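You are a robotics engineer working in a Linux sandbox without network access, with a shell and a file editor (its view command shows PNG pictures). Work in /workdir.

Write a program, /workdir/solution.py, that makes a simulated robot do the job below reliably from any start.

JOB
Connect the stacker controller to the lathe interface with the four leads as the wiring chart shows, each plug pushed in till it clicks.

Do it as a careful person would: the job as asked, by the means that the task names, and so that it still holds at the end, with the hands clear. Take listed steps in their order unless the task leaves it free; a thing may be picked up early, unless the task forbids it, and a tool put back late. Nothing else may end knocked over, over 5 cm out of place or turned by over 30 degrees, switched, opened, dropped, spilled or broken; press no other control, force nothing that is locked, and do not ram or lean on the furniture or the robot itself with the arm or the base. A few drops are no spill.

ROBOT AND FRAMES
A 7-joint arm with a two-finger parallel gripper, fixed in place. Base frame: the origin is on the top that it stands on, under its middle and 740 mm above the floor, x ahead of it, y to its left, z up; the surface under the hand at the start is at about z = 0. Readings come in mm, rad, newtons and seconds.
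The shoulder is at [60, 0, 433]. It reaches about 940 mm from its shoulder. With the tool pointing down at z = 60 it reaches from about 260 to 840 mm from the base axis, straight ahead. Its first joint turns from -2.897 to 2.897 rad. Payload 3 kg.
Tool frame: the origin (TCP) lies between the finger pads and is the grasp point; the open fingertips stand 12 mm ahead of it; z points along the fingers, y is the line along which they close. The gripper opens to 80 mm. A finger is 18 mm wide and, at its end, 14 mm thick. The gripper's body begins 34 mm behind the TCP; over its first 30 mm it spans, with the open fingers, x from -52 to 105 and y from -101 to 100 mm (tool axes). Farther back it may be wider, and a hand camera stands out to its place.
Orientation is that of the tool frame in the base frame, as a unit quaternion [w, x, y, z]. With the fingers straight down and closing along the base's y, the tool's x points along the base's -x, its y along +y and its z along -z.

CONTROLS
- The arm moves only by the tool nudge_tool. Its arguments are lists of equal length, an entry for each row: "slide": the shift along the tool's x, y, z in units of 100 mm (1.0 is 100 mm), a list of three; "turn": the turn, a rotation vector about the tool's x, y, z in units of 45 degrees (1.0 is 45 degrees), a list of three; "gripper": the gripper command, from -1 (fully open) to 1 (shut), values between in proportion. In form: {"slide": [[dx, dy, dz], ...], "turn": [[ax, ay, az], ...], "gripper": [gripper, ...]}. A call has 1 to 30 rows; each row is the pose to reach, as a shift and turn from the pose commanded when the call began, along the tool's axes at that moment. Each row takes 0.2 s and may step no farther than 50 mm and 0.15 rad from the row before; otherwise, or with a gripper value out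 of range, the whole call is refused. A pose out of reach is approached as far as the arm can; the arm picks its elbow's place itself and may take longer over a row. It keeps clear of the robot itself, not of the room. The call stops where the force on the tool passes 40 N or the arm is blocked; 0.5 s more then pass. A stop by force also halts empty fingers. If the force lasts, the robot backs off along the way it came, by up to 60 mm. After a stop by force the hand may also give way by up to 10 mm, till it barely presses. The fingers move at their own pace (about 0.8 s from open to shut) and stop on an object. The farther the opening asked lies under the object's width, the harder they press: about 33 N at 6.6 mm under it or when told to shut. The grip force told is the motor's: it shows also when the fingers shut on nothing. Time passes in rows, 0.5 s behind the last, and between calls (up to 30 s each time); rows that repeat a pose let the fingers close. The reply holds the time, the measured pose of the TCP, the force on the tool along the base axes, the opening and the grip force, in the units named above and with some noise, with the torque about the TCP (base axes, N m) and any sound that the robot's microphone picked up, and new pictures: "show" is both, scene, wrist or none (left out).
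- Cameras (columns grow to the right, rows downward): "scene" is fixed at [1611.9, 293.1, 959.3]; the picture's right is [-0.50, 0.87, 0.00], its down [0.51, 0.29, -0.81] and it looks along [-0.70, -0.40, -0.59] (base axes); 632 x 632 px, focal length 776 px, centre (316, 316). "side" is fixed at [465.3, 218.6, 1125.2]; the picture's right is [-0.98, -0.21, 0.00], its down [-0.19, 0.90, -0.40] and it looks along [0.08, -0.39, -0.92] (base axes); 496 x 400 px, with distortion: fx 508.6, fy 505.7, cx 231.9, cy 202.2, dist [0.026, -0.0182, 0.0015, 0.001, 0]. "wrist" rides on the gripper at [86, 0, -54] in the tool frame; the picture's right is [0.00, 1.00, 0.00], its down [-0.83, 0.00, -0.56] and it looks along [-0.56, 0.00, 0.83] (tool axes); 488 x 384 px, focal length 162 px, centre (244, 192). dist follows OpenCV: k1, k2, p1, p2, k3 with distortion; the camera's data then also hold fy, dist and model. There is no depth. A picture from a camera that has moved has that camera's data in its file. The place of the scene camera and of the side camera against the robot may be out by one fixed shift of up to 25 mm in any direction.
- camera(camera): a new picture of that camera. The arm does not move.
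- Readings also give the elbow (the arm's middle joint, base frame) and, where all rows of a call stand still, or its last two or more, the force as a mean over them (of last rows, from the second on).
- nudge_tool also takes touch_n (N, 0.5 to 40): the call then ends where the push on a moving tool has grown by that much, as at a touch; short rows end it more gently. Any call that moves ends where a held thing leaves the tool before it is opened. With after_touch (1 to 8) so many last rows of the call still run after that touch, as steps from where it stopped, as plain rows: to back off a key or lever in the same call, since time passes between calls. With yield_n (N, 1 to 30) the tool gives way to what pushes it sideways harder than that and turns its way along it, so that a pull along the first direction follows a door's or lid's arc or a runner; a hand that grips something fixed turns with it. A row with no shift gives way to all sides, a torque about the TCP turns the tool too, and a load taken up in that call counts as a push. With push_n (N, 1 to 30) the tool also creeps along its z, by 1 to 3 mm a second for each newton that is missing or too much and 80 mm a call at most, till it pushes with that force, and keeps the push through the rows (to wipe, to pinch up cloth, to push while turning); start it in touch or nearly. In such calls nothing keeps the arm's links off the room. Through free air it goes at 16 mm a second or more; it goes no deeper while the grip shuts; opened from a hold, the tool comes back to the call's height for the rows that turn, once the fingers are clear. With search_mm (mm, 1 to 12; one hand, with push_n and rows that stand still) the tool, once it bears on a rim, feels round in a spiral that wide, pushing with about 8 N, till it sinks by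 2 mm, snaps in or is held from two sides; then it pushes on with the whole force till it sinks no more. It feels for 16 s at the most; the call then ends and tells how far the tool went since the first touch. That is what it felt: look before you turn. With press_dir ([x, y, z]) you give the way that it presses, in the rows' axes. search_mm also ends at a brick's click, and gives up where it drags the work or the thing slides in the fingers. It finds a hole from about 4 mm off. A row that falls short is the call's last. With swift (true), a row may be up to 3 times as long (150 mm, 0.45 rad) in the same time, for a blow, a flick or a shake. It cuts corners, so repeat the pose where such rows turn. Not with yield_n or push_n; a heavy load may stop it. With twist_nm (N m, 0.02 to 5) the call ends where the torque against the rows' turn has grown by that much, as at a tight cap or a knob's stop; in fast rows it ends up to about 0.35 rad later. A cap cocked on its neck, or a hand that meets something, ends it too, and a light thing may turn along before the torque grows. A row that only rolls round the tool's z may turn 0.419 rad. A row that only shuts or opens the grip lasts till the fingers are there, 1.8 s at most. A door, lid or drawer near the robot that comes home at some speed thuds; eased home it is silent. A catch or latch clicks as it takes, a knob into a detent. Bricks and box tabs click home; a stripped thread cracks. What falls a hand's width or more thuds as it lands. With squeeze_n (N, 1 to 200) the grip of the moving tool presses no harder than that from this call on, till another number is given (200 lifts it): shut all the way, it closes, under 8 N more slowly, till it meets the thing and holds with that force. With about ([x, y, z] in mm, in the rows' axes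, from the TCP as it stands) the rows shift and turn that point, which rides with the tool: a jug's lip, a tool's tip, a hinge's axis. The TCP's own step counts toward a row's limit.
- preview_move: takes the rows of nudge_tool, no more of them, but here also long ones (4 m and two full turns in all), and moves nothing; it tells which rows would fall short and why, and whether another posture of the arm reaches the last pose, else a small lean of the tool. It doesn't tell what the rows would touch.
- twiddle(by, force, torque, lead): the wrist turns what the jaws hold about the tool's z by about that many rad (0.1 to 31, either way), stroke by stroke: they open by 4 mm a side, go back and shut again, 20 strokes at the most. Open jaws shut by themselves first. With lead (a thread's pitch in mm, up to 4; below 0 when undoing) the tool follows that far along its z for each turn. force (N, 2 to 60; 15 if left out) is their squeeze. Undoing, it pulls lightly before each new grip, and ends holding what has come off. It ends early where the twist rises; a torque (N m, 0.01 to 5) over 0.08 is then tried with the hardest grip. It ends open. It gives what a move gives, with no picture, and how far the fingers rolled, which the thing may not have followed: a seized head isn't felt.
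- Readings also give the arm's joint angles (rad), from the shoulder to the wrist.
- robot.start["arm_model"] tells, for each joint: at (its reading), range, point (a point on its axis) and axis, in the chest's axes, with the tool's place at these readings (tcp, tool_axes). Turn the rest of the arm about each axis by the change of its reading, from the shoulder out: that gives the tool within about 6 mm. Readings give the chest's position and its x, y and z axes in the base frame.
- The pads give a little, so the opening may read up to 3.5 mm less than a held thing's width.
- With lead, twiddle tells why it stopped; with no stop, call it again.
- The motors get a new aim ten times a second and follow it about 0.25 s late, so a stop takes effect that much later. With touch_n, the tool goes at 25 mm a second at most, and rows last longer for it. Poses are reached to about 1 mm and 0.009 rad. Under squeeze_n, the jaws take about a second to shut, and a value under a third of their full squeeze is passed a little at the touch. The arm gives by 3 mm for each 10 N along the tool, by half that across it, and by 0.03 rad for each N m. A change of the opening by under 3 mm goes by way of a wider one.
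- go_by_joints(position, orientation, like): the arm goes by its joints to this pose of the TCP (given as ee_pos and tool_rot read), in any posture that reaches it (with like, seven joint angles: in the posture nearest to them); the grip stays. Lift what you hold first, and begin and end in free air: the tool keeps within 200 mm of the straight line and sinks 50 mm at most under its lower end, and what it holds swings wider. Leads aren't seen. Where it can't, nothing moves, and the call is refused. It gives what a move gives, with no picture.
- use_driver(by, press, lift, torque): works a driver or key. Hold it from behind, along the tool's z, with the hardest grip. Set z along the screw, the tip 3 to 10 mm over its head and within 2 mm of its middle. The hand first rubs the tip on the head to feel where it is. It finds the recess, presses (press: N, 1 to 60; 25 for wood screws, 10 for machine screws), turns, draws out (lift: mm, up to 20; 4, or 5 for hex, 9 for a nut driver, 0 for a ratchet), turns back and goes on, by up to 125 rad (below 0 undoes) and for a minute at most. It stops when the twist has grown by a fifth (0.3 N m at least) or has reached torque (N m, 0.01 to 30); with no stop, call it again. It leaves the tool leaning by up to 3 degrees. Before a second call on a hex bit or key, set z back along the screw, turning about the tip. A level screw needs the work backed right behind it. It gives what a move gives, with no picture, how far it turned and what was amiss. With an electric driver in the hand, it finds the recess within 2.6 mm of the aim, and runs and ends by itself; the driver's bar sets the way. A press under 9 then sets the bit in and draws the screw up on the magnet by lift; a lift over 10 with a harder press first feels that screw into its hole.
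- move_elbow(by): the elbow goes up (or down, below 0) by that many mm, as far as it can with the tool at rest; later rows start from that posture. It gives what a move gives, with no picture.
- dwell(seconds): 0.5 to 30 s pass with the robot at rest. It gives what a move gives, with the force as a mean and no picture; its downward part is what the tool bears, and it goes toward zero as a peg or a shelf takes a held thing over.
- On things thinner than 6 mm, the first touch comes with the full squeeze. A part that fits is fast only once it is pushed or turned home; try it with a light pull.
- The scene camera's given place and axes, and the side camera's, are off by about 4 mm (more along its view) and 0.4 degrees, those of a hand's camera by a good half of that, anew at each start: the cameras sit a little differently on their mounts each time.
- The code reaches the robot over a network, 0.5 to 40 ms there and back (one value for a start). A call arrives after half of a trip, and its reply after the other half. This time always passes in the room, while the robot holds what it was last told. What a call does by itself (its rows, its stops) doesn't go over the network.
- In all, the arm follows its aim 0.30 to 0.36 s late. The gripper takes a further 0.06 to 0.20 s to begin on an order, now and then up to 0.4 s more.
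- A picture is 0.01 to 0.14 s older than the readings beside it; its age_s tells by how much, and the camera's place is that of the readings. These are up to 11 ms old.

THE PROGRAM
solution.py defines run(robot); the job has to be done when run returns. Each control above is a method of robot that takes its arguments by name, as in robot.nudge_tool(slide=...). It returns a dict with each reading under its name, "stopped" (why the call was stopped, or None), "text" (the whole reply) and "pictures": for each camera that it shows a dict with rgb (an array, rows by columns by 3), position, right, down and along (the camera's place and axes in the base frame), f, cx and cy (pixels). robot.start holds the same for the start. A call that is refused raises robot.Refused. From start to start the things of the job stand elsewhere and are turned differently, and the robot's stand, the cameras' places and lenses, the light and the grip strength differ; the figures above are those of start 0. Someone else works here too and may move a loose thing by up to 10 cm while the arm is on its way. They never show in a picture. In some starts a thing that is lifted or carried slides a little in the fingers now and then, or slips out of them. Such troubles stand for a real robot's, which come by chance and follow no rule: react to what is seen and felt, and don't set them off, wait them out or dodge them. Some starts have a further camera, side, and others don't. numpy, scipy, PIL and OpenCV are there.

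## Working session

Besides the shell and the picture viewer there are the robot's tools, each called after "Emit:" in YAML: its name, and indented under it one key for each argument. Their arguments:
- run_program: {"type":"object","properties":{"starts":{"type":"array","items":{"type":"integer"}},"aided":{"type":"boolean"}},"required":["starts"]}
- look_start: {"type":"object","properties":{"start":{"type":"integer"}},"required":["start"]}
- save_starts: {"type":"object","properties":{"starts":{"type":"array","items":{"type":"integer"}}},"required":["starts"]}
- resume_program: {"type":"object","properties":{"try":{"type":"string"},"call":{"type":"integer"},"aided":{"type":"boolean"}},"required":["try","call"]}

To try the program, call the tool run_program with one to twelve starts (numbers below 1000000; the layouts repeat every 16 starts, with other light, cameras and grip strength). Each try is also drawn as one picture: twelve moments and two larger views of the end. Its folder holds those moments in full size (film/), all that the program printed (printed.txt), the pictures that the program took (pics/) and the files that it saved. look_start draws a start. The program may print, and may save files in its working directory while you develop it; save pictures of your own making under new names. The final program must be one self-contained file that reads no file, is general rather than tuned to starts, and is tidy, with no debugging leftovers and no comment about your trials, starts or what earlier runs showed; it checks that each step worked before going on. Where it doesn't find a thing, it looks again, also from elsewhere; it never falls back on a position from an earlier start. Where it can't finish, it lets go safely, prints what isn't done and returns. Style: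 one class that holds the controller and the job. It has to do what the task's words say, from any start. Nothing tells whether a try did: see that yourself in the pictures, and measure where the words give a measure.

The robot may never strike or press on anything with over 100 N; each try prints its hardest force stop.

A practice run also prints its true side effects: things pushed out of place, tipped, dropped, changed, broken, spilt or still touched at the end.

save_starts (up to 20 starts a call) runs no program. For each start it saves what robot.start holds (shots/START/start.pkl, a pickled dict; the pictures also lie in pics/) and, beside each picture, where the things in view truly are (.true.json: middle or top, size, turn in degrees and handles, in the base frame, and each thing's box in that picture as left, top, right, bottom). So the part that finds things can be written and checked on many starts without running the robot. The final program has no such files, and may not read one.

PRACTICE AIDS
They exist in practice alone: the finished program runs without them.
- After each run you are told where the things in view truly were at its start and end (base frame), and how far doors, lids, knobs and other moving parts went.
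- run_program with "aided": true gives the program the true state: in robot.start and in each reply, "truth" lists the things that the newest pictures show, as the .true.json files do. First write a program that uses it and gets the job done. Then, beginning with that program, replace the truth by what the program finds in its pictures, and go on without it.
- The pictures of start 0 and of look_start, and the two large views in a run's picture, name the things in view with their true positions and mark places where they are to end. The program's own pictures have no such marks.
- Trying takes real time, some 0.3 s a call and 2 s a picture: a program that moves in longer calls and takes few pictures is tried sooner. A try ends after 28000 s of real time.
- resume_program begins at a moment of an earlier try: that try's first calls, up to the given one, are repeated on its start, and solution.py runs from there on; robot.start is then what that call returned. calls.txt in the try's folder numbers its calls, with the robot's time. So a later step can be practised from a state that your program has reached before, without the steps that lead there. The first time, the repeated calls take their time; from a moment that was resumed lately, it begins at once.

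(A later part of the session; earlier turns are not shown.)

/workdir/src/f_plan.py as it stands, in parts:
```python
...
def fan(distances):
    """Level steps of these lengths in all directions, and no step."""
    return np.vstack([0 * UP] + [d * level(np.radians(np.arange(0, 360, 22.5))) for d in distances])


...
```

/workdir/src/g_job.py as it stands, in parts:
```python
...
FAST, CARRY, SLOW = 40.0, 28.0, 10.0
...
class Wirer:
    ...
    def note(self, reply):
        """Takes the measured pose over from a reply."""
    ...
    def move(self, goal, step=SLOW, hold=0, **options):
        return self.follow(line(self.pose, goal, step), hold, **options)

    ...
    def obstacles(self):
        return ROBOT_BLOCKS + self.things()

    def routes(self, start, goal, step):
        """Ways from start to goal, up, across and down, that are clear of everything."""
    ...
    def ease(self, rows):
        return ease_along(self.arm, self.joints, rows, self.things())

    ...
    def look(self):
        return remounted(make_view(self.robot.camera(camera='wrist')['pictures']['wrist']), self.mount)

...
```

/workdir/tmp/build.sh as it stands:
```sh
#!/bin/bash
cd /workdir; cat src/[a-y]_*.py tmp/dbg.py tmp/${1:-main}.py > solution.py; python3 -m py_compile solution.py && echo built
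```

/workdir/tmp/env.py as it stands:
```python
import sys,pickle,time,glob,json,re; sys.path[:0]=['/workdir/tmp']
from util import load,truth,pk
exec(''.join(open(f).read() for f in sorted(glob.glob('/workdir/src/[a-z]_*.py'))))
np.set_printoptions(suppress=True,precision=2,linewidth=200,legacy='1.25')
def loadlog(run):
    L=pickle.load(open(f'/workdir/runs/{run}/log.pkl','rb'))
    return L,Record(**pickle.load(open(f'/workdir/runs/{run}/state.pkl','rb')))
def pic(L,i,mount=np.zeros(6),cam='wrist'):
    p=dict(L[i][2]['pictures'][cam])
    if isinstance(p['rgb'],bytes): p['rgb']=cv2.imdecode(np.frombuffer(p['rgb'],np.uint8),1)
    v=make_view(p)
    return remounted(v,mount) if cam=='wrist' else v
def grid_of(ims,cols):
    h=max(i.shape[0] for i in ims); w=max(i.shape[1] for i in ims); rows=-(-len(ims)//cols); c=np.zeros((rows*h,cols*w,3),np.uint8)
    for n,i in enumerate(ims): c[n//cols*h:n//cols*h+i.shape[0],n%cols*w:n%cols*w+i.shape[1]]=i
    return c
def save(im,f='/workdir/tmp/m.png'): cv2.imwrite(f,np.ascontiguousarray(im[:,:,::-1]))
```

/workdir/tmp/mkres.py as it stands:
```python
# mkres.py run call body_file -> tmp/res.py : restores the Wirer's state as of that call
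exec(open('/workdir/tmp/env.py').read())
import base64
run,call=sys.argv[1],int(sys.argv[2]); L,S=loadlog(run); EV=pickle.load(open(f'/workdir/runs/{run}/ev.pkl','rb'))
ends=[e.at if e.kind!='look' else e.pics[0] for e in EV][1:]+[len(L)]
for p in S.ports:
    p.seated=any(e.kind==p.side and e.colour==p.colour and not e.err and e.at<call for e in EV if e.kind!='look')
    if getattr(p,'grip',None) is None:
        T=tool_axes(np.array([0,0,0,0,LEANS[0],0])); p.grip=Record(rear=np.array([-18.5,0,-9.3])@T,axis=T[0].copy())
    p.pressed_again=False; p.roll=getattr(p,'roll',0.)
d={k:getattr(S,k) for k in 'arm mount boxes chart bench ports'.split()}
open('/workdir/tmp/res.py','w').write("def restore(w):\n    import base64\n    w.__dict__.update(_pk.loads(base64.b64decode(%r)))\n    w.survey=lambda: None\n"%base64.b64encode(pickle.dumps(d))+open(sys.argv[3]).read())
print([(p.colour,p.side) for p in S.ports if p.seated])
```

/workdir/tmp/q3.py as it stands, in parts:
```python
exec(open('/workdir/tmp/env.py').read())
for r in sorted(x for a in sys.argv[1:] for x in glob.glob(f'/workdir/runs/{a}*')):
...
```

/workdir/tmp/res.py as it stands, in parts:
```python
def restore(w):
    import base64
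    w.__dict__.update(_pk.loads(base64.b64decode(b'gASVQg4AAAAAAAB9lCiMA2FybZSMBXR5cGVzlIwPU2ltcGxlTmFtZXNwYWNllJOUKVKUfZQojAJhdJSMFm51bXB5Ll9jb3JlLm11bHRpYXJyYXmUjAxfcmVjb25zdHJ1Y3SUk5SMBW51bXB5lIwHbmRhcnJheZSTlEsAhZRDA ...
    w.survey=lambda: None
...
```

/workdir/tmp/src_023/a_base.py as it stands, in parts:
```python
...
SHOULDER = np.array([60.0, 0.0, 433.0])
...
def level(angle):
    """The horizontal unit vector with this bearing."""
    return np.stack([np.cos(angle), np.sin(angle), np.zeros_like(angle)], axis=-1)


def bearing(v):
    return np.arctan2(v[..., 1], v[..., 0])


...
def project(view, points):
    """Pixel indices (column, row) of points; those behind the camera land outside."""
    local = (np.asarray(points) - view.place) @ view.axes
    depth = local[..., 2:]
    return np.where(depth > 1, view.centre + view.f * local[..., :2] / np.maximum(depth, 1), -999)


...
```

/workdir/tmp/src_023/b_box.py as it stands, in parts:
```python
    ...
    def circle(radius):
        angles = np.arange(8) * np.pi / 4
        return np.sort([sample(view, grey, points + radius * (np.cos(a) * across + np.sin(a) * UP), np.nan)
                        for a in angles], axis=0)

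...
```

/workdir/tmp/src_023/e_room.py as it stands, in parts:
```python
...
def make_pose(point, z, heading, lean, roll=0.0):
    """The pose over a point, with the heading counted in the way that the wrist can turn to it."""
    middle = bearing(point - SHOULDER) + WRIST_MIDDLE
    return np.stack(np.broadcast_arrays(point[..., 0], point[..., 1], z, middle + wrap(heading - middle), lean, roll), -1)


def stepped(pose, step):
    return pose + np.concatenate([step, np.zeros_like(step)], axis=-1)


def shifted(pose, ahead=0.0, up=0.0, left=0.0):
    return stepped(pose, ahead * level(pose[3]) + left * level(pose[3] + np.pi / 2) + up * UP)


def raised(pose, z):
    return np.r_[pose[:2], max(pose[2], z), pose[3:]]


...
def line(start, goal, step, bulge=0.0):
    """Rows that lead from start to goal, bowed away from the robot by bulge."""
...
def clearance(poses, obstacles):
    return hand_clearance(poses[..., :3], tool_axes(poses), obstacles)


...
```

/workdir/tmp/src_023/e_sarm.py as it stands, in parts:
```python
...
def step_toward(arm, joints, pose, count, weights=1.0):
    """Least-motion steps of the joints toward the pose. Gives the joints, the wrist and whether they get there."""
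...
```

```bash
cd /workdir; grep -n "@ PLAN\|^!" runs/025_start38/log.txt | head -12 | cut -c1-160; grep "#12[0-9] \|#13[0-9] " runs/025_start38/log.txt | cut -c1-170; echo; tail -50 runs/025_start37/log.txt | cut -c1-200
```

```text
32:@ PLAN 1 yellow lathe cost 136 [296.6 -99.   15.7 187.5  25.    0. ] top 119
68:@ PLAN 3 yellow stacker cost 7 [ 810.6 -190.6   15.7  345.    25.     0. ] top 119
103:@ PLAN 5 red stacker cost 228 [662.7 -88.5  15.7 330.   25.    0. ] top 360
142:@ PLAN 7 red lathe cost 99 [484.1 -34.2  15.7 232.5  25.    0. ] top 119
181:@ PLAN 9 blue stacker cost 241 [738.5  39.1  15.7 360.   25.    0. ] top 180
217:@ PLAN 11 blue lathe cost 10 [324.4  37.3  15.7 202.5  25.    0. ] top 110
245:! see_leads no clear way to where the hand has to go
248:! see_leads no clear way to where the hand has to go
251:! see_leads no clear way to where the hand has to go
254:! see_leads no clear way to where the hand has to go
257:! see_leads no clear way to where the hand has to go
260:! see_leads no clear way to where the hand has to go
   #120 camera pic 120
   #121 nudge 9  t 322.9 [417.6, 94.5, 215.1] F [0.3, -0.1, 0.3] w 21.9 j [ 0.5  0.  -0.1  2.7 -0.7  0.8 -0.6]  
   #122 camera pic 122
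   #123 nudge 15  t 327.9 [323.4, 38.0, 54.7] F [0.1, 0.1, 0.1] w 21.9 j [ 0.3  0.5 -0.1  2.7 -0.1  0.3 -0.1]  
   #124 camera pic 124
   #125 nudge 4  t 329.4 [326.7, 37.7, 33.6] F [0.0, -0.9, 0.1] w 21.9 j [ 0.3  0.6 -0.1  2.7 -0.1  0.3 -0.1]  
   #126 nudge 2  t 330.4 [326.2, 38.0, 33.6] F [0.2, -0.1, -0.2] w 21.9 j [ 0.3  0.6 -0.1  2.7 -0.1  0.3 -0.1]  
   #127 nudge 13 {'touch_n': 3} t 333.7 [325.8, 37.4, 16.2] F [0.2, 0.5, -0.9] w 21.9 j [ 0.3  0.7 -0.1  2.7 -0.1  0.3 -0.1]  
   #128 nudge 3  t 335.1 [325.8, 37.4, 16.2] F [-0.2, 0.0, -0.6] w 12.6 j [ 0.3  0.7 -0.1  2.7 -0.1  0.3 -0.1]  
   #129 nudge 18 {'touch_n': 5.0} t 350.4 [241.5, -182.2, 59.1] F [0.1, 0.5, 0.5] w 12.6 j [-0.1  0.6 -0.5  2.7 -2.3  0.2  0.2]  
   #130 camera pic 130
   #131 nudge 5  t 352.0 [240.4, -213.4, 58.6] F [0.0, 0.0, -1.1] w 12.6 j [-0.2  0.6 -0.5  2.6 -2.4  0.2  0.2]  
   #132 nudge 7  t 354.0 [241.1, -221.1, 59.3] F [1.5, 4.0, -3.3] w 12.6 j [-0.2  0.6 -0.5  2.6 -2.4  0.2  0.2]  
   #133 nudge 10  t 356.6 [241.0, -228.9, 59.4] F [4.3, 25.6, -1.2] w 12.6 j [-0.2  0.6 -0.5  2.6 -2.4  0.2  0.2] snap 
   #134 nudge 8  t 358.8 [241.1, -228.7, 58.9] F [1.9, -4.4, -1.0] w 12.6 j [-0.2  0.6 -0.5  2.6 -2.4  0.2  0.2]  
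   #135 nudge 3  t 360.6 [241.0, -228.7, 58.9] F [-0.6, -0.1, -0.7] w 21.7 j [-0.2  0.6 -0.5  2.6 -2.4  0.2  0.2]  
   #136 nudge 5  t 362.2 [240.7, -219.2, 99.1] F [0.3, 0.4, 0.3] w 21.7 j [ 0.   0.5 -0.7  2.7 -2.3  0.1  0.1]  

@ PLAN 21 yellow lathe cost 100 [467.8 -62.6  15.7 232.5  25.    0. ] top 119
> take
   #210 camera pic 210
= fit_plug {rear=[479.5 -48.4   7. ] axis=<-127.4,0.0>} (0.1s)
   #211 nudge 3  t 573.1 [467.3, -64.2, 37.6] F [-0.7, -0.2, 0.5] w 21.6 j [-0.3  0.7  0.1  2.3 -0.9  0.6 -0.2]  
   #212 nudge 2  t 574.2 [468.2, -63.3, 37.5] F [-0.2, 0.6, 0.5] w 21.6 j [-0.3  0.7  0.1  2.3 -0.9  0.6 -0.2]  
   #213 nudge 13 {'touch_n': 3} t 577.5 [468.0, -63.5, 20.2] F [0.0, -0.2, 1.2] w 21.6 j [-0.3  0.7  0.1  2.3 -1.   0.6 -0.2]  
   #214 nudge 3  t 579.0 [468.0, -63.5, 20.2] F [-1.0, 0.1, 0.4] w 12.7 j [-0.3  0.7  0.1  2.3 -1.   0.6 -0.2]  
   #215 nudge 16 {'touch_n': 5.0} t 592.8 [339.6, -230.5, 58.9] F [0.7, 0.4, -1.2] w 12.7 j [-0.6  0.6 -0.1  2.5 -2.1  0.4 -0.1]  
   #216 camera pic 216
= fit_plug {rear=[ 339.6 -210.2   45.5] axis=<-90.1,0.6>} (0.0s)
  HELD tip [32.65, -0.1, -12.84] rear [-20.35, -0.08, -13.42]
> enter
   #217 nudge 5  t 594.5 [338.6, -262.6, 63.3] F [1.3, 1.4, -0.5] w 12.7 j [-0.6  0.6 -0.1  2.5 -2.1  0.3 -0.2]  
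   #218 nudge 7  t 596.6 [339.5, -270.1, 63.3] F [2.6, 5.2, 1.2] w 12.6 j [-0.6  0.6 -0.1  2.4 -2.2  0.3 -0.2]  
= depth_in 3.08 (0.0s)
= depth_in 3.08 (0.0s)
= depth_in 3.08 (0.0s)
> push_home
= depth_in 3.08 (0.0s)
= push_force 4.86 (0.0s)
   #219 nudge 10  t 599.3 [339.7, -278.8, 63.4] F [3.2, 20.1, 0.8] w 12.6 j [-0.6  0.6 -0.2  2.4 -2.2  0.3 -0.2] snap 
= push_force 20.00 (0.0s)
   #220 nudge 7  t 601.4 [339.6, -278.5, 63.1] F [4.5, 1.6, -0.4] w 12.6 j [-0.6  0.6 -0.1  2.4 -2.2  0.3 -0.2]  
= push_home True (0.0s)
   #221 nudge 3  t 603.3 [339.7, -278.4, 63.1] F [0.1, 0.2, -0.2] w 21.5 j [-0.6  0.6 -0.1  2.4 -2.2  0.3 -0.2]  
   #222 nudge 5  t 605.0 [339.8, -270.7, 102.5] F [1.3, 0.8, -1.0] w 21.5 j [-0.6  0.4 -0.2  2.5 -2.   0.2 -0.3]  
> check_seats
   #223 nudge 5  t 606.6 [356.4, -221.4, 135.6] F [-0.2, -0.2, -0.2] w 21.5 j [-0.4  0.3 -0.2  2.7 -1.8  0.4 -0.4]  
   #224 camera pic 224
= fit_plug {rear=[ 338.5 -256.9   50. ] axis=<-89.5,0.0>} (0.1s)
= gap_at 1.57 (0.1s)
= fit_plug {rear=[ 239.7 -257.5   50. ] axis=<-92.5,0.0>} (0.0s)
= gap_at 0.95 (0.0s)
= fit_plug {rear=[ 388.1 -257.2   50. ] axis=<-88.8,0.0>} (0.0s)
= gap_at 1.33 (0.0s)
= fit_plug {rear=[ 288.8 -257.3   50. ] axis=<-90.1,0.0>} (0.1s)
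= gap_at 1.15 (0.1s)
   #225 nudge 9  t 609.4 [582.9, -190.0, 135.1] F [-2.2, -1.4, -1.3] w 21.2 j [-0.3  0.6  0.   2.1 -1.1  0.6 -0.8]  
   #226 camera pic 226
= fit_plug {rear=[ 658.7 -257.4   50. ] axis=<-89.4,0.0>} (0.0s)
= gap_at 1.01 (0.0s)
= fit_plug {rear=[ 608.7 -257.4   50. ] axis=<-90.0,0.0>} (0.1s)
= gap_at 0.95 (0.1s)
= fit_plug {rear=[ 558.7 -257.    50. ] axis=<-89.8,0.0>} (0.1s)
= gap_at 1.33 (0.1s)
= fit_plug {rear=[ 511.2 -257.    50. ] axis=<-93.7,0.0>} (0.1s)
= gap_at 1.26 (0.1s)
= check_seats True (0.5s)
   #227 nudge 4  t 611.1 [576.1, -194.1, 189.8] F [-13.4, -5.2, -17.9] w 19.5 j [-0.4  0.4  0.1  2.2 -1.   0.7 -1. ]  
```

View /workdir/runs/025_start37/film.png

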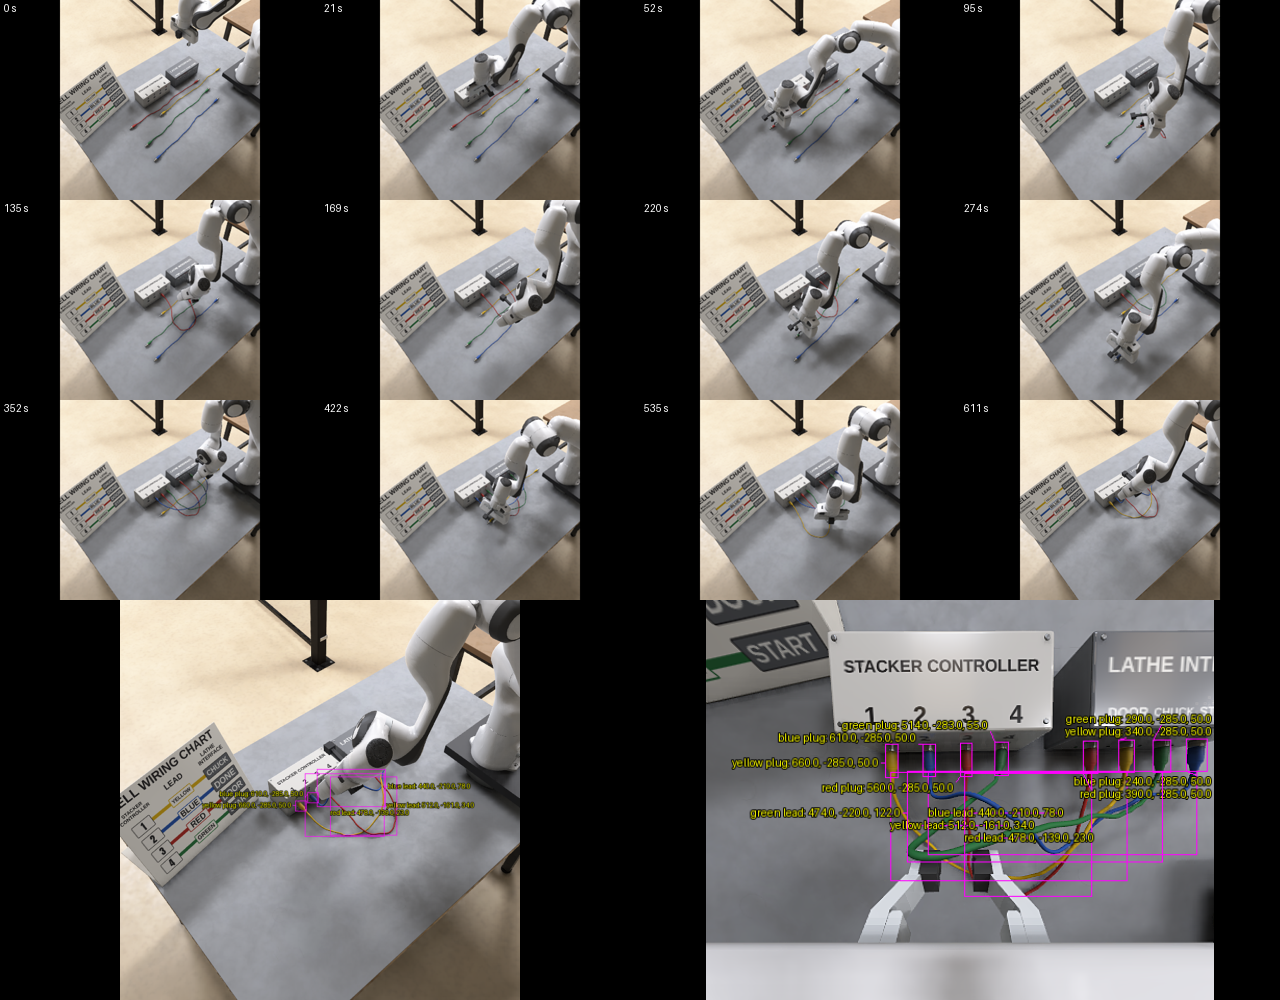

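```bash
cd /workdir && python3 - <<'EOF'
exec(open('/workdir/tmp/env.py').read())
L,S=loadlog('025_start37')
ids=[i for i,x in enumerate(L) if x[0]=='camera'][-6:]
print(ids)
ims=[]
for i in ids:
    im=pic(L,i).rgb.copy(); cv2.putText(im,str(i),(5,20),0,.6,(255,255,0),2); ims.append(im)
save(grid_of(ims,3))
EOF
```

```text
[206, 208, 210, 216, 224, 226]
```

View /workdir/tmp/m.png

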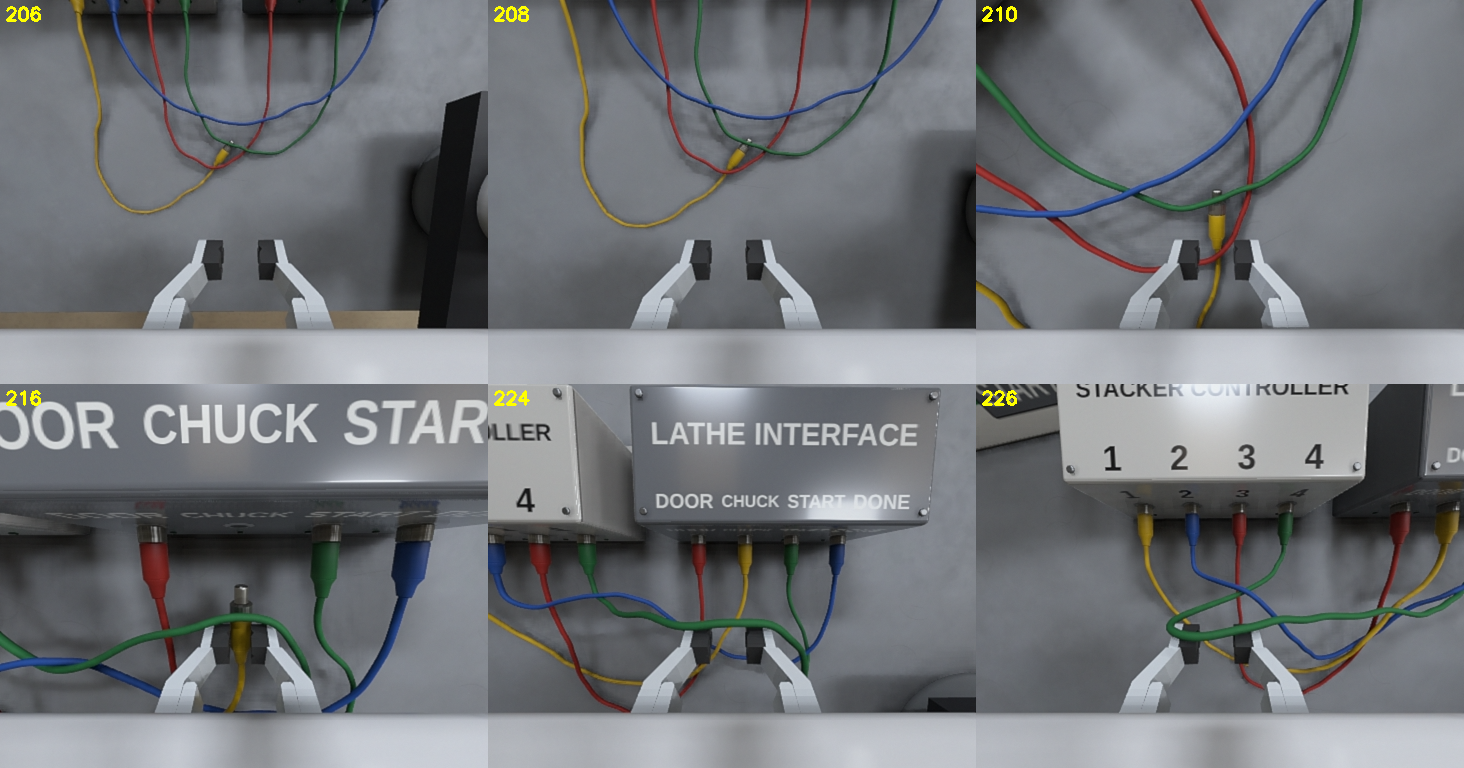

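```bash
cd /workdir && python3 - <<'EOF'
exec(open('/workdir/tmp/env.py').read())
L,S=loadlog('025_start37')
ims=[]
for i in (208,216,224,226):
    v=pic(L,i,S.mount); r=[x[2] for x in L[:i] if 'ee_pos' in x[2]][-1]
    A=Rotation.from_quat(np.roll(r['tool_rot'],-1)).as_matrix(); p=np.array(r['ee_pos']); w=r['opening']
    im=cv2.resize(v.rgb[200:340,140:340],None,fx=3.5,fy=3.5,interpolation=cv2.INTER_CUBIC)
    for s in (1,-1):
        for z in (12,6,0,-6,-12,-18,-24,-30):
            for y in (0,7,14):
                u=(project(v,p+A@[9,s*(w/2+y),z])-[140,200]+0.5)*3.5
                if s>0: cv2.circle(im,(int(u[0]),int(u[1])),1,(255,0,255),-1)
    ims.append(im)
save(grid_of(ims,2))
EOF
```

```text
(no output)
```

View /workdir/tmp/m.png

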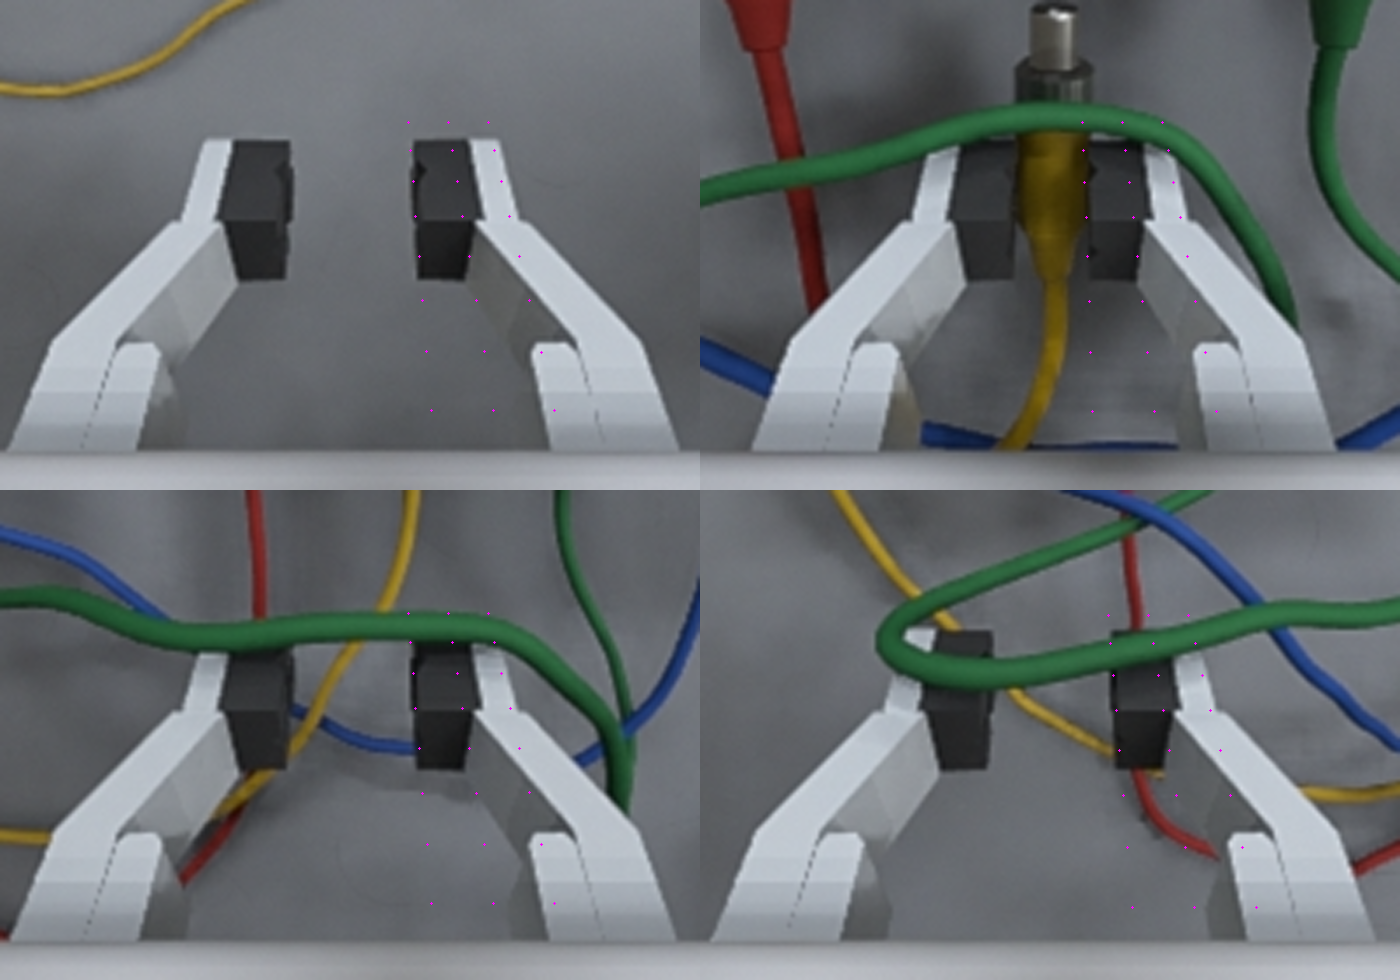

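```bash
cd /workdir && cat > tmp/body_shed.py <<'EOF'
def main(w):
    restore(w)
    w.look()
    for lean,back in ((12,0),(0,0),(-12,0),(-12,30),(-12,60)):
        g=shifted(w.pose,ahead=-30 if back else 0,up=4); g[4]=np.radians(lean)
        w.move(g,20,hold=1); w.look()
EOF
python3 tmp/mkres.py 025_start37 222 tmp/body_shed.py && tmp/build.sh res; cat > tmp/pics.py <<'EOF'
exec(open('/workdir/tmp/env.py').read())
# pics.py run [cols] : all wrist pictures, cropped round the fingers
ims=[]
for run in sys.argv[1:]:
    L,S=loadlog(run)
    for i in [i for i,x in enumerate(L) if x[0]=='camera'][-10:]:
        im=pic(L,i).rgb[90:330,104:384].copy(); cv2.putText(im,str(i),(5,20),0,.6,(255,255,0),2); ims.append(im)
save(grid_of(ims,5))
EOF
```

```text
[('yellow', 'stacker'), ('yellow', 'lathe'), ('blue', 'stacker'), ('blue', 'lathe'), ('red', 'stacker'), ('red', 'lathe'), ('green', 'stacker'), ('green', 'lathe')]
built
```

Emit:
resume_program:
  try: "025_start37"
  call: 222

```text
start 37: the program ran to its end; ended at 612 s after 11 calls; force stops 0; side effects: io green lead is still touched; picture: runs/026_start37/film.png
truly, at the start (base frame, mm): yellow lead middle [350.0, -206.0, 3.0]; yellow plug middle [634.0, -190.0, 7.0], turned -86.0 degrees; yellow plug middle [66.0, -221.0, 7.0], turned -85.0 degrees; blue lead middle [572.0, -9.0, 3.0]; blue plug middle [855.0, 20.0, 7.0], turned -83.0 degrees; blue plug middle [289.0, -39.0, 7.0], turned -83.0 degrees; red lead middle [552.0, -238.0, 3.0]; red plug middle [836.0, -234.0, 7.0], turned -88.0 degrees; red plug middle [267.0, -242.0, 7.0], turned -88.0 degrees; green lead middle [554.0, -109.0, 3.0]; green plug middle [837.0, -82.0, 7.0], turned -83.0 degrees; green plug middle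 [270.0, -137.0, 7.0], turned -83.0 degrees
truly, at the end (base frame, mm): yellow lead middle [498.0, -158.0, 21.0]; yellow plug middle [660.0, -285.0, 50.0], turned -165.0 degrees; yellow plug middle [340.0, -285.0, 50.0], turned 69.0 degrees; blue lead middle [402.0, -199.0, 39.0]; blue plug middle [610.0, -285.0, 50.0], turned -59.0 degrees; blue plug middle [240.0, -285.0, 50.0], turned 165.0 degrees; red lead middle [478.0, -140.0, 22.0]; red plug middle [560.0, -285.0, 50.0], turned -138.0 degrees; red plug middle [390.0, -285.0, 50.0], turned 164.0 degrees; green lead middle [337.0, -202.0, 67.0]; green plug middle [509.0, -285.0, 50.0], turned 154.0 degrees; green plug middle [290.0, -285.0, 50.0], turned 46.0 degrees
real 15 calls 11
```

```bash
cd /workdir && cut -c1-150 runs/026_start37/log.txt | grep nudge; python3 tmp/pics.py 026_start37
```

```text
   #2 nudge 3  t 606.3 [339.2, -270.7, 107.0] F [0.8, 1.0, -0.5] w 21.1 j [-0.6  0.4 -0.3  2.6 -1.5  0.  -0.9]  
   #4 nudge 3  t 607.7 [339.4, -270.7, 110.7] F [0.7, 0.4, -1.1] w 21.1 j [-1.2  0.4  0.2  2.6 -0.8  0.1 -1.8]  
   #6 nudge 3  t 609.0 [339.6, -270.5, 114.7] F [0.2, 0.4, -0.5] w 21.3 j [-1.6  0.5  0.6  2.6 -0.5  0.4 -2.1]  
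   #8 nudge 3  t 610.3 [339.3, -240.7, 118.5] F [1.0, -0.1, -0.3] w 21.4 j [-1.5  0.4  0.6  2.7 -0.4  0.3 -2.1]  
   #10 nudge 3  t 611.6 [339.0, -210.7, 122.6] F [0.1, 0.3, 1.0] w 21.4 j [-1.5  0.4  0.7  2.7 -0.4  0.3 -2. ]  
```

View /workdir/tmp/m.png

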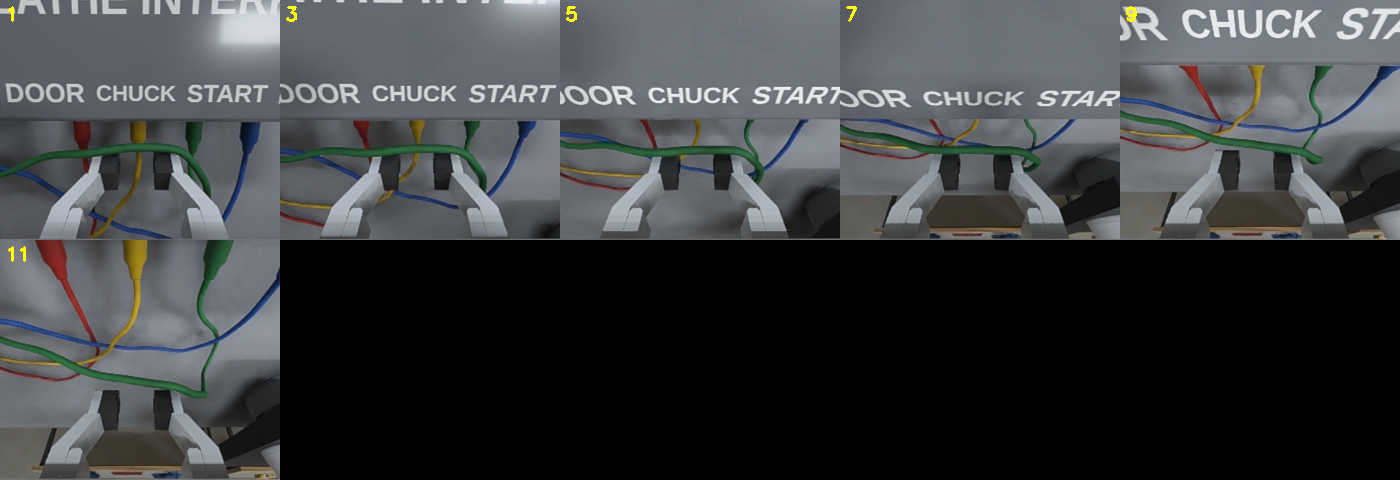

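```bash
cd /workdir && python3 - <<'EOF'
exec(open('/workdir/tmp/why.py').read().split("if __name__")[0])
L,S=loadlog('025_start38')
w=Wirer.__new__(Wirer); w.__dict__.update(vars(S)); w.note(L[136][2]); w.width=22
print(w.pose, w.joints, w.arm.limits)
print('ease now',w.ease([w.pose]))
b=w.bench
for along in (-170,180):
    point=b.middle+along*b.along+310*b.out
    out = level(bearing(point - SHOULDER)); span = (point - SHOULDER) @ out
    point = point + (np.clip(span, 370, 700) - span) * out
    g=make_pose(point,215,bearing(-b.out),np.radians(28))
    for rows in w.routes(w.pose,g,FAST):
        j=w.joints; out=[]
        for r in rows:
            j0=j; j,_,a=step_toward(w.arm,j,r,5); out.append(np.abs(j-j0).max().round(2))
        print(along,len(rows),round(w.ease(rows),2),j.round(1),max(out))
obs=w.obstacles()
for h in (160,240,320):
  for step in fan((80,160))[::2]:
    rows=line(w.pose,raised(stepped(w.pose,step),h),20); j=w.joints
    for r in rows: j,_,a=step_toward(w.arm,j,r,5)
    print(h,step.round(),round(clearance(rows,obs).min()),round(w.ease(rows),2),j.round(1))
EOF
```

```text
[ 240.7  -219.2    99.1     4.71    0.44    0.14] [ 0.01  0.5  -0.72  2.69 -2.29  0.15  0.07] [[-2.86 -1.73 -2.86  0.1  -2.86 -0.58 -3.65]
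 [ 2.86  1.73  2.86  3.04  2.86  3.12  2.08]]
ease now 0.3077940705344844
-170 12 -0.04 [ 1.3  0.1 -0.9  2.7 -0.6  0.7 -0.6] 0.36
-170 17 0.0 [ 0.9  0.1 -0.5  2.7 -0.6  0.7 -0.6] 0.45
-170 14 -0.16 [ 1.6  1.4 -1.5  2.2 -2.1 -1.1  1.1] 0.3
-170 19 -0.11 [ 1.6  1.4 -1.5  2.2 -2.1 -1.1  1.1] 0.22
-170 17 -0.11 [ 1.6  1.4 -1.5  2.2 -2.1 -1.1  1.1] 0.2
-170 22 -0.11 [ 1.6  1.4 -1.5  2.2 -2.1 -1.1  1.1] 0.2
-170 26 -0.16 [ 1.6  1.6 -1.5  2.2 -2.  -1.2  1. ] 0.22
-170 31 -0.16 [ 1.6  1.5 -1.5  2.2 -2.  -1.2  1. ] 0.22
180 15 0.04 [ 0.6  0.5 -0.4  2.  -0.4  0.8 -1. ] 0.41
180 20 -0.03 [ 0.9  1.5 -1.4  1.2 -2.1 -1.3  1.3] 0.28
180 17 -0.13 [ 0.9  1.6 -1.5  1.2 -2.1 -1.3  1.3] 0.3
180 22 -0.1 [ 0.9  1.5 -1.5  1.2 -2.1 -1.3  1.3] 0.28
180 19 -0.11 [ 0.9  1.6 -1.5  1.2 -2.1 -1.4  1.3] 0.26
180 25 -0.11 [ 0.9  1.6 -1.5  1.2 -2.1 -1.3  1.3] 0.2
180 28 -0.16 [ 0.9  1.6 -1.6  1.2 -2.  -1.4  1.3] 0.26
180 34 -0.16 [ 0.9  1.6 -1.6  1.2 -2.  -1.4  1.3] 0.22
160 [0. 0. 0.] 19 -0.05 [ 0.6  0.5 -1.3  2.8 -2.1 -0.  -0.2]
160 [74. 31.  0.] 24 -0.13 [ 0.8  1.  -1.4  2.6 -1.9 -0.5 -0. ]
160 [31. 74.  0.] 31 -0.13 [ 1.   1.  -1.4  2.8 -1.7 -0.5 -0.1]
160 [-31.  74.   0.] 19 -0.08 [ 1.1  0.3 -1.7  3.1 -1.8  0.1 -0.4]
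160 [-74.  31.   0.] 9 -0.24 [ 0.7  0.2 -1.7  3.  -2.3  0.2 -0.2]
160 [-74. -31.   0.] 12 -0.01 [ 0.2  0.3 -1.3  2.8 -2.5  0.1 -0.2]
160 [-31. -74.   0.] 6 0.01 [ 0.1  0.4 -1.1  2.7 -2.4  0.  -0.1]
160 [ 31. -74.   0.] 6 -0.05 [ 0.3  0.6 -1.1  2.5 -2.2 -0.2 -0.2]
160 [ 74. -31.   0.] 12 -0.04 [ 0.6  0.8 -1.3  2.5 -2.  -0.4 -0.1]
160 [148.  61.   0.] 25 -0.08 [ 0.9  1.2 -1.3  2.4 -2.  -0.7  0.3]
160 [ 61. 148.   0.] 33 -0.12 [ 1.1  0.  -1.3  3.  -1.2  0.5 -0.7]
160 [-61. 148.   0.] -48 -0.01 [ 0.4 -0.5 -1.1  3.3 -1.7  0.8 -0.6]
160 [-148.   61.    0.] -70 -0.07 [ 0.9  0.3 -1.9  3.2 -2.7  0.2  0.1]
160 [-148.  -61.    0.] 5 0.01 [-0.2  0.2 -1.1  2.8 -2.8  0.2 -0.1]
160 [ -61. -148.    0.] 1 0.24 [-0.3  0.4 -0.9  2.5 -2.6 -0.  -0.1]
160 [  61. -148.    0.] 1 0.03 [ 0.1  0.8 -1.1  2.3 -2.2 -0.3 -0.1]
160 [148. -61.   0.] 5 -0.04 [ 0.5  1.1 -1.3  2.2 -2.  -0.6  0.1]
240 [0. 0. 0.] 20 -0.13 [ 0.9  0.8 -1.8  2.8 -2.2 -0.5 -0.2]
240 [74. 31.  0.] 22 -0.12 [ 1.   1.  -1.6  2.6 -2.1 -0.7  0.1]
240 [31. 74.  0.] 27 -0.14 [ 1.2  1.1 -1.7  2.8 -2.1 -0.7  0.1]
240 [-31.  74.   0.] 19 -0.12 [ 1.3  1.  -1.9  3.  -2.1 -0.6 -0.1]
240 [-74.  31.   0.] 9 -0.08 [ 1.2  0.7 -2.1  3.  -2.4 -0.3 -0.1]
240 [-74. -31.   0.] 16 -0.02 [ 0.9  0.5 -2.   2.9 -2.5 -0.2 -0.2]
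240 [-31. -74.   0.] 11 -0.14 [ 0.6  0.6 -1.7  2.7 -2.3 -0.3 -0.2]
240 [ 31. -74.   0.] 11 -0.02 [ 0.6  0.8 -1.6  2.6 -2.2 -0.5 -0.2]
240 [ 74. -31.   0.] 16 -0.07 [ 0.8  0.9 -1.6  2.5 -2.1 -0.6 -0. ]
240 [148.  61.   0.] 24 -0.08 [ 1.   1.2 -1.5  2.4 -2.1 -0.9  0.3]
240 [ 61. 148.   0.] 32 -0.07 [ 1.4  1.2 -1.6  2.7 -2.1 -0.9  0.4]
240 [-61. 148.   0.] -48 -0.02 [ 1.7  1.3 -1.9  3.1 -2.1 -0.8  0.2]
240 [-148.   61.    0.] -67 -0.22 [ 1.5  0.7 -2.5  3.2 -2.8 -0.2  0.1]
240 [-148.  -61.    0.] 13 -0.03 [ 0.9  0.3 -2.2  2.8 -2.9 -0.1 -0.1]
240 [ -61. -148.    0.] 5 -0.04 [ 0.2  0.4 -1.5  2.5 -2.5 -0.2 -0.2]
240 [  61. -148.    0.] 5 -0.01 [ 0.3  0.8 -1.4  2.3 -2.2 -0.5 -0.1]
240 [148. -61.   0.] 13 -0.01 [ 0.6  1.1 -1.5  2.2 -2.1 -0.8  0.1]
320 [0. 0. 0.] 20 -0.16 [ 1.   1.  -2.   2.7 -2.3 -0.7 -0.1]
320 [74. 31.  0.] 22 -0.19 [ 1.1  1.1 -1.9  2.6 -2.2 -0.9  0.1]
320 [31. 74.  0.] 26 -0.22 [ 1.3  1.2 -2.   2.7 -2.3 -0.9  0.1]
320 [-31.  74.   0.] 19 -0.22 [ 1.3  1.2 -2.1  2.9 -2.3 -0.9 -0. ]
320 [-74.  31.   0.] 19 -0.19 [ 1.2  1.  -2.3  2.9 -2.5 -0.7 -0.2]
320 [-74. -31.   0.] 17 -0.14 [ 1.   0.8 -2.2  2.8 -2.5 -0.5 -0.2]
320 [-31. -74.   0.] 14 -0.11 [ 0.8  0.7 -2.   2.6 -2.4 -0.6 -0.2]
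320 [ 31. -74.   0.] 14 -0.11 [ 0.7  0.9 -1.8  2.5 -2.3 -0.7 -0.1]
320 [ 74. -31.   0.] 17 -0.15 [ 0.8  1.  -1.8  2.5 -2.3 -0.8  0. ]
320 [148.  61.   0.] 23 -0.14 [ 1.   1.2 -1.7  2.4 -2.2 -1.   0.3]
320 [ 61. 148.   0.] 30 -0.16 [ 1.5  1.3 -1.9  2.7 -2.3 -1.1  0.4]
320 [-61. 148.   0.] -48 -0.15 [ 1.7  1.4 -2.2  3.1 -2.4 -1.1  0.2]
320 [-148.   61.    0.] -44 -0.09 [ 1.4  1.1 -2.7  3.1 -2.8 -0.6 -0.2]
320 [-148.  -61.    0.] 15 -0.01 [ 1.   0.5 -2.5  2.8 -2.8 -0.4 -0.3]
320 [ -61. -148.    0.] 9 -0.12 [ 0.5  0.6 -1.8  2.5 -2.5 -0.5 -0.3]
320 [  61. -148.    0.] 9 -0.01 [ 0.4  0.9 -1.6  2.2 -2.3 -0.7 -0.1]
320 [148. -61.   0.] 15 -0.08 [ 0.7  1.1 -1.6  2.2 -2.2 -0.9  0.1]
```

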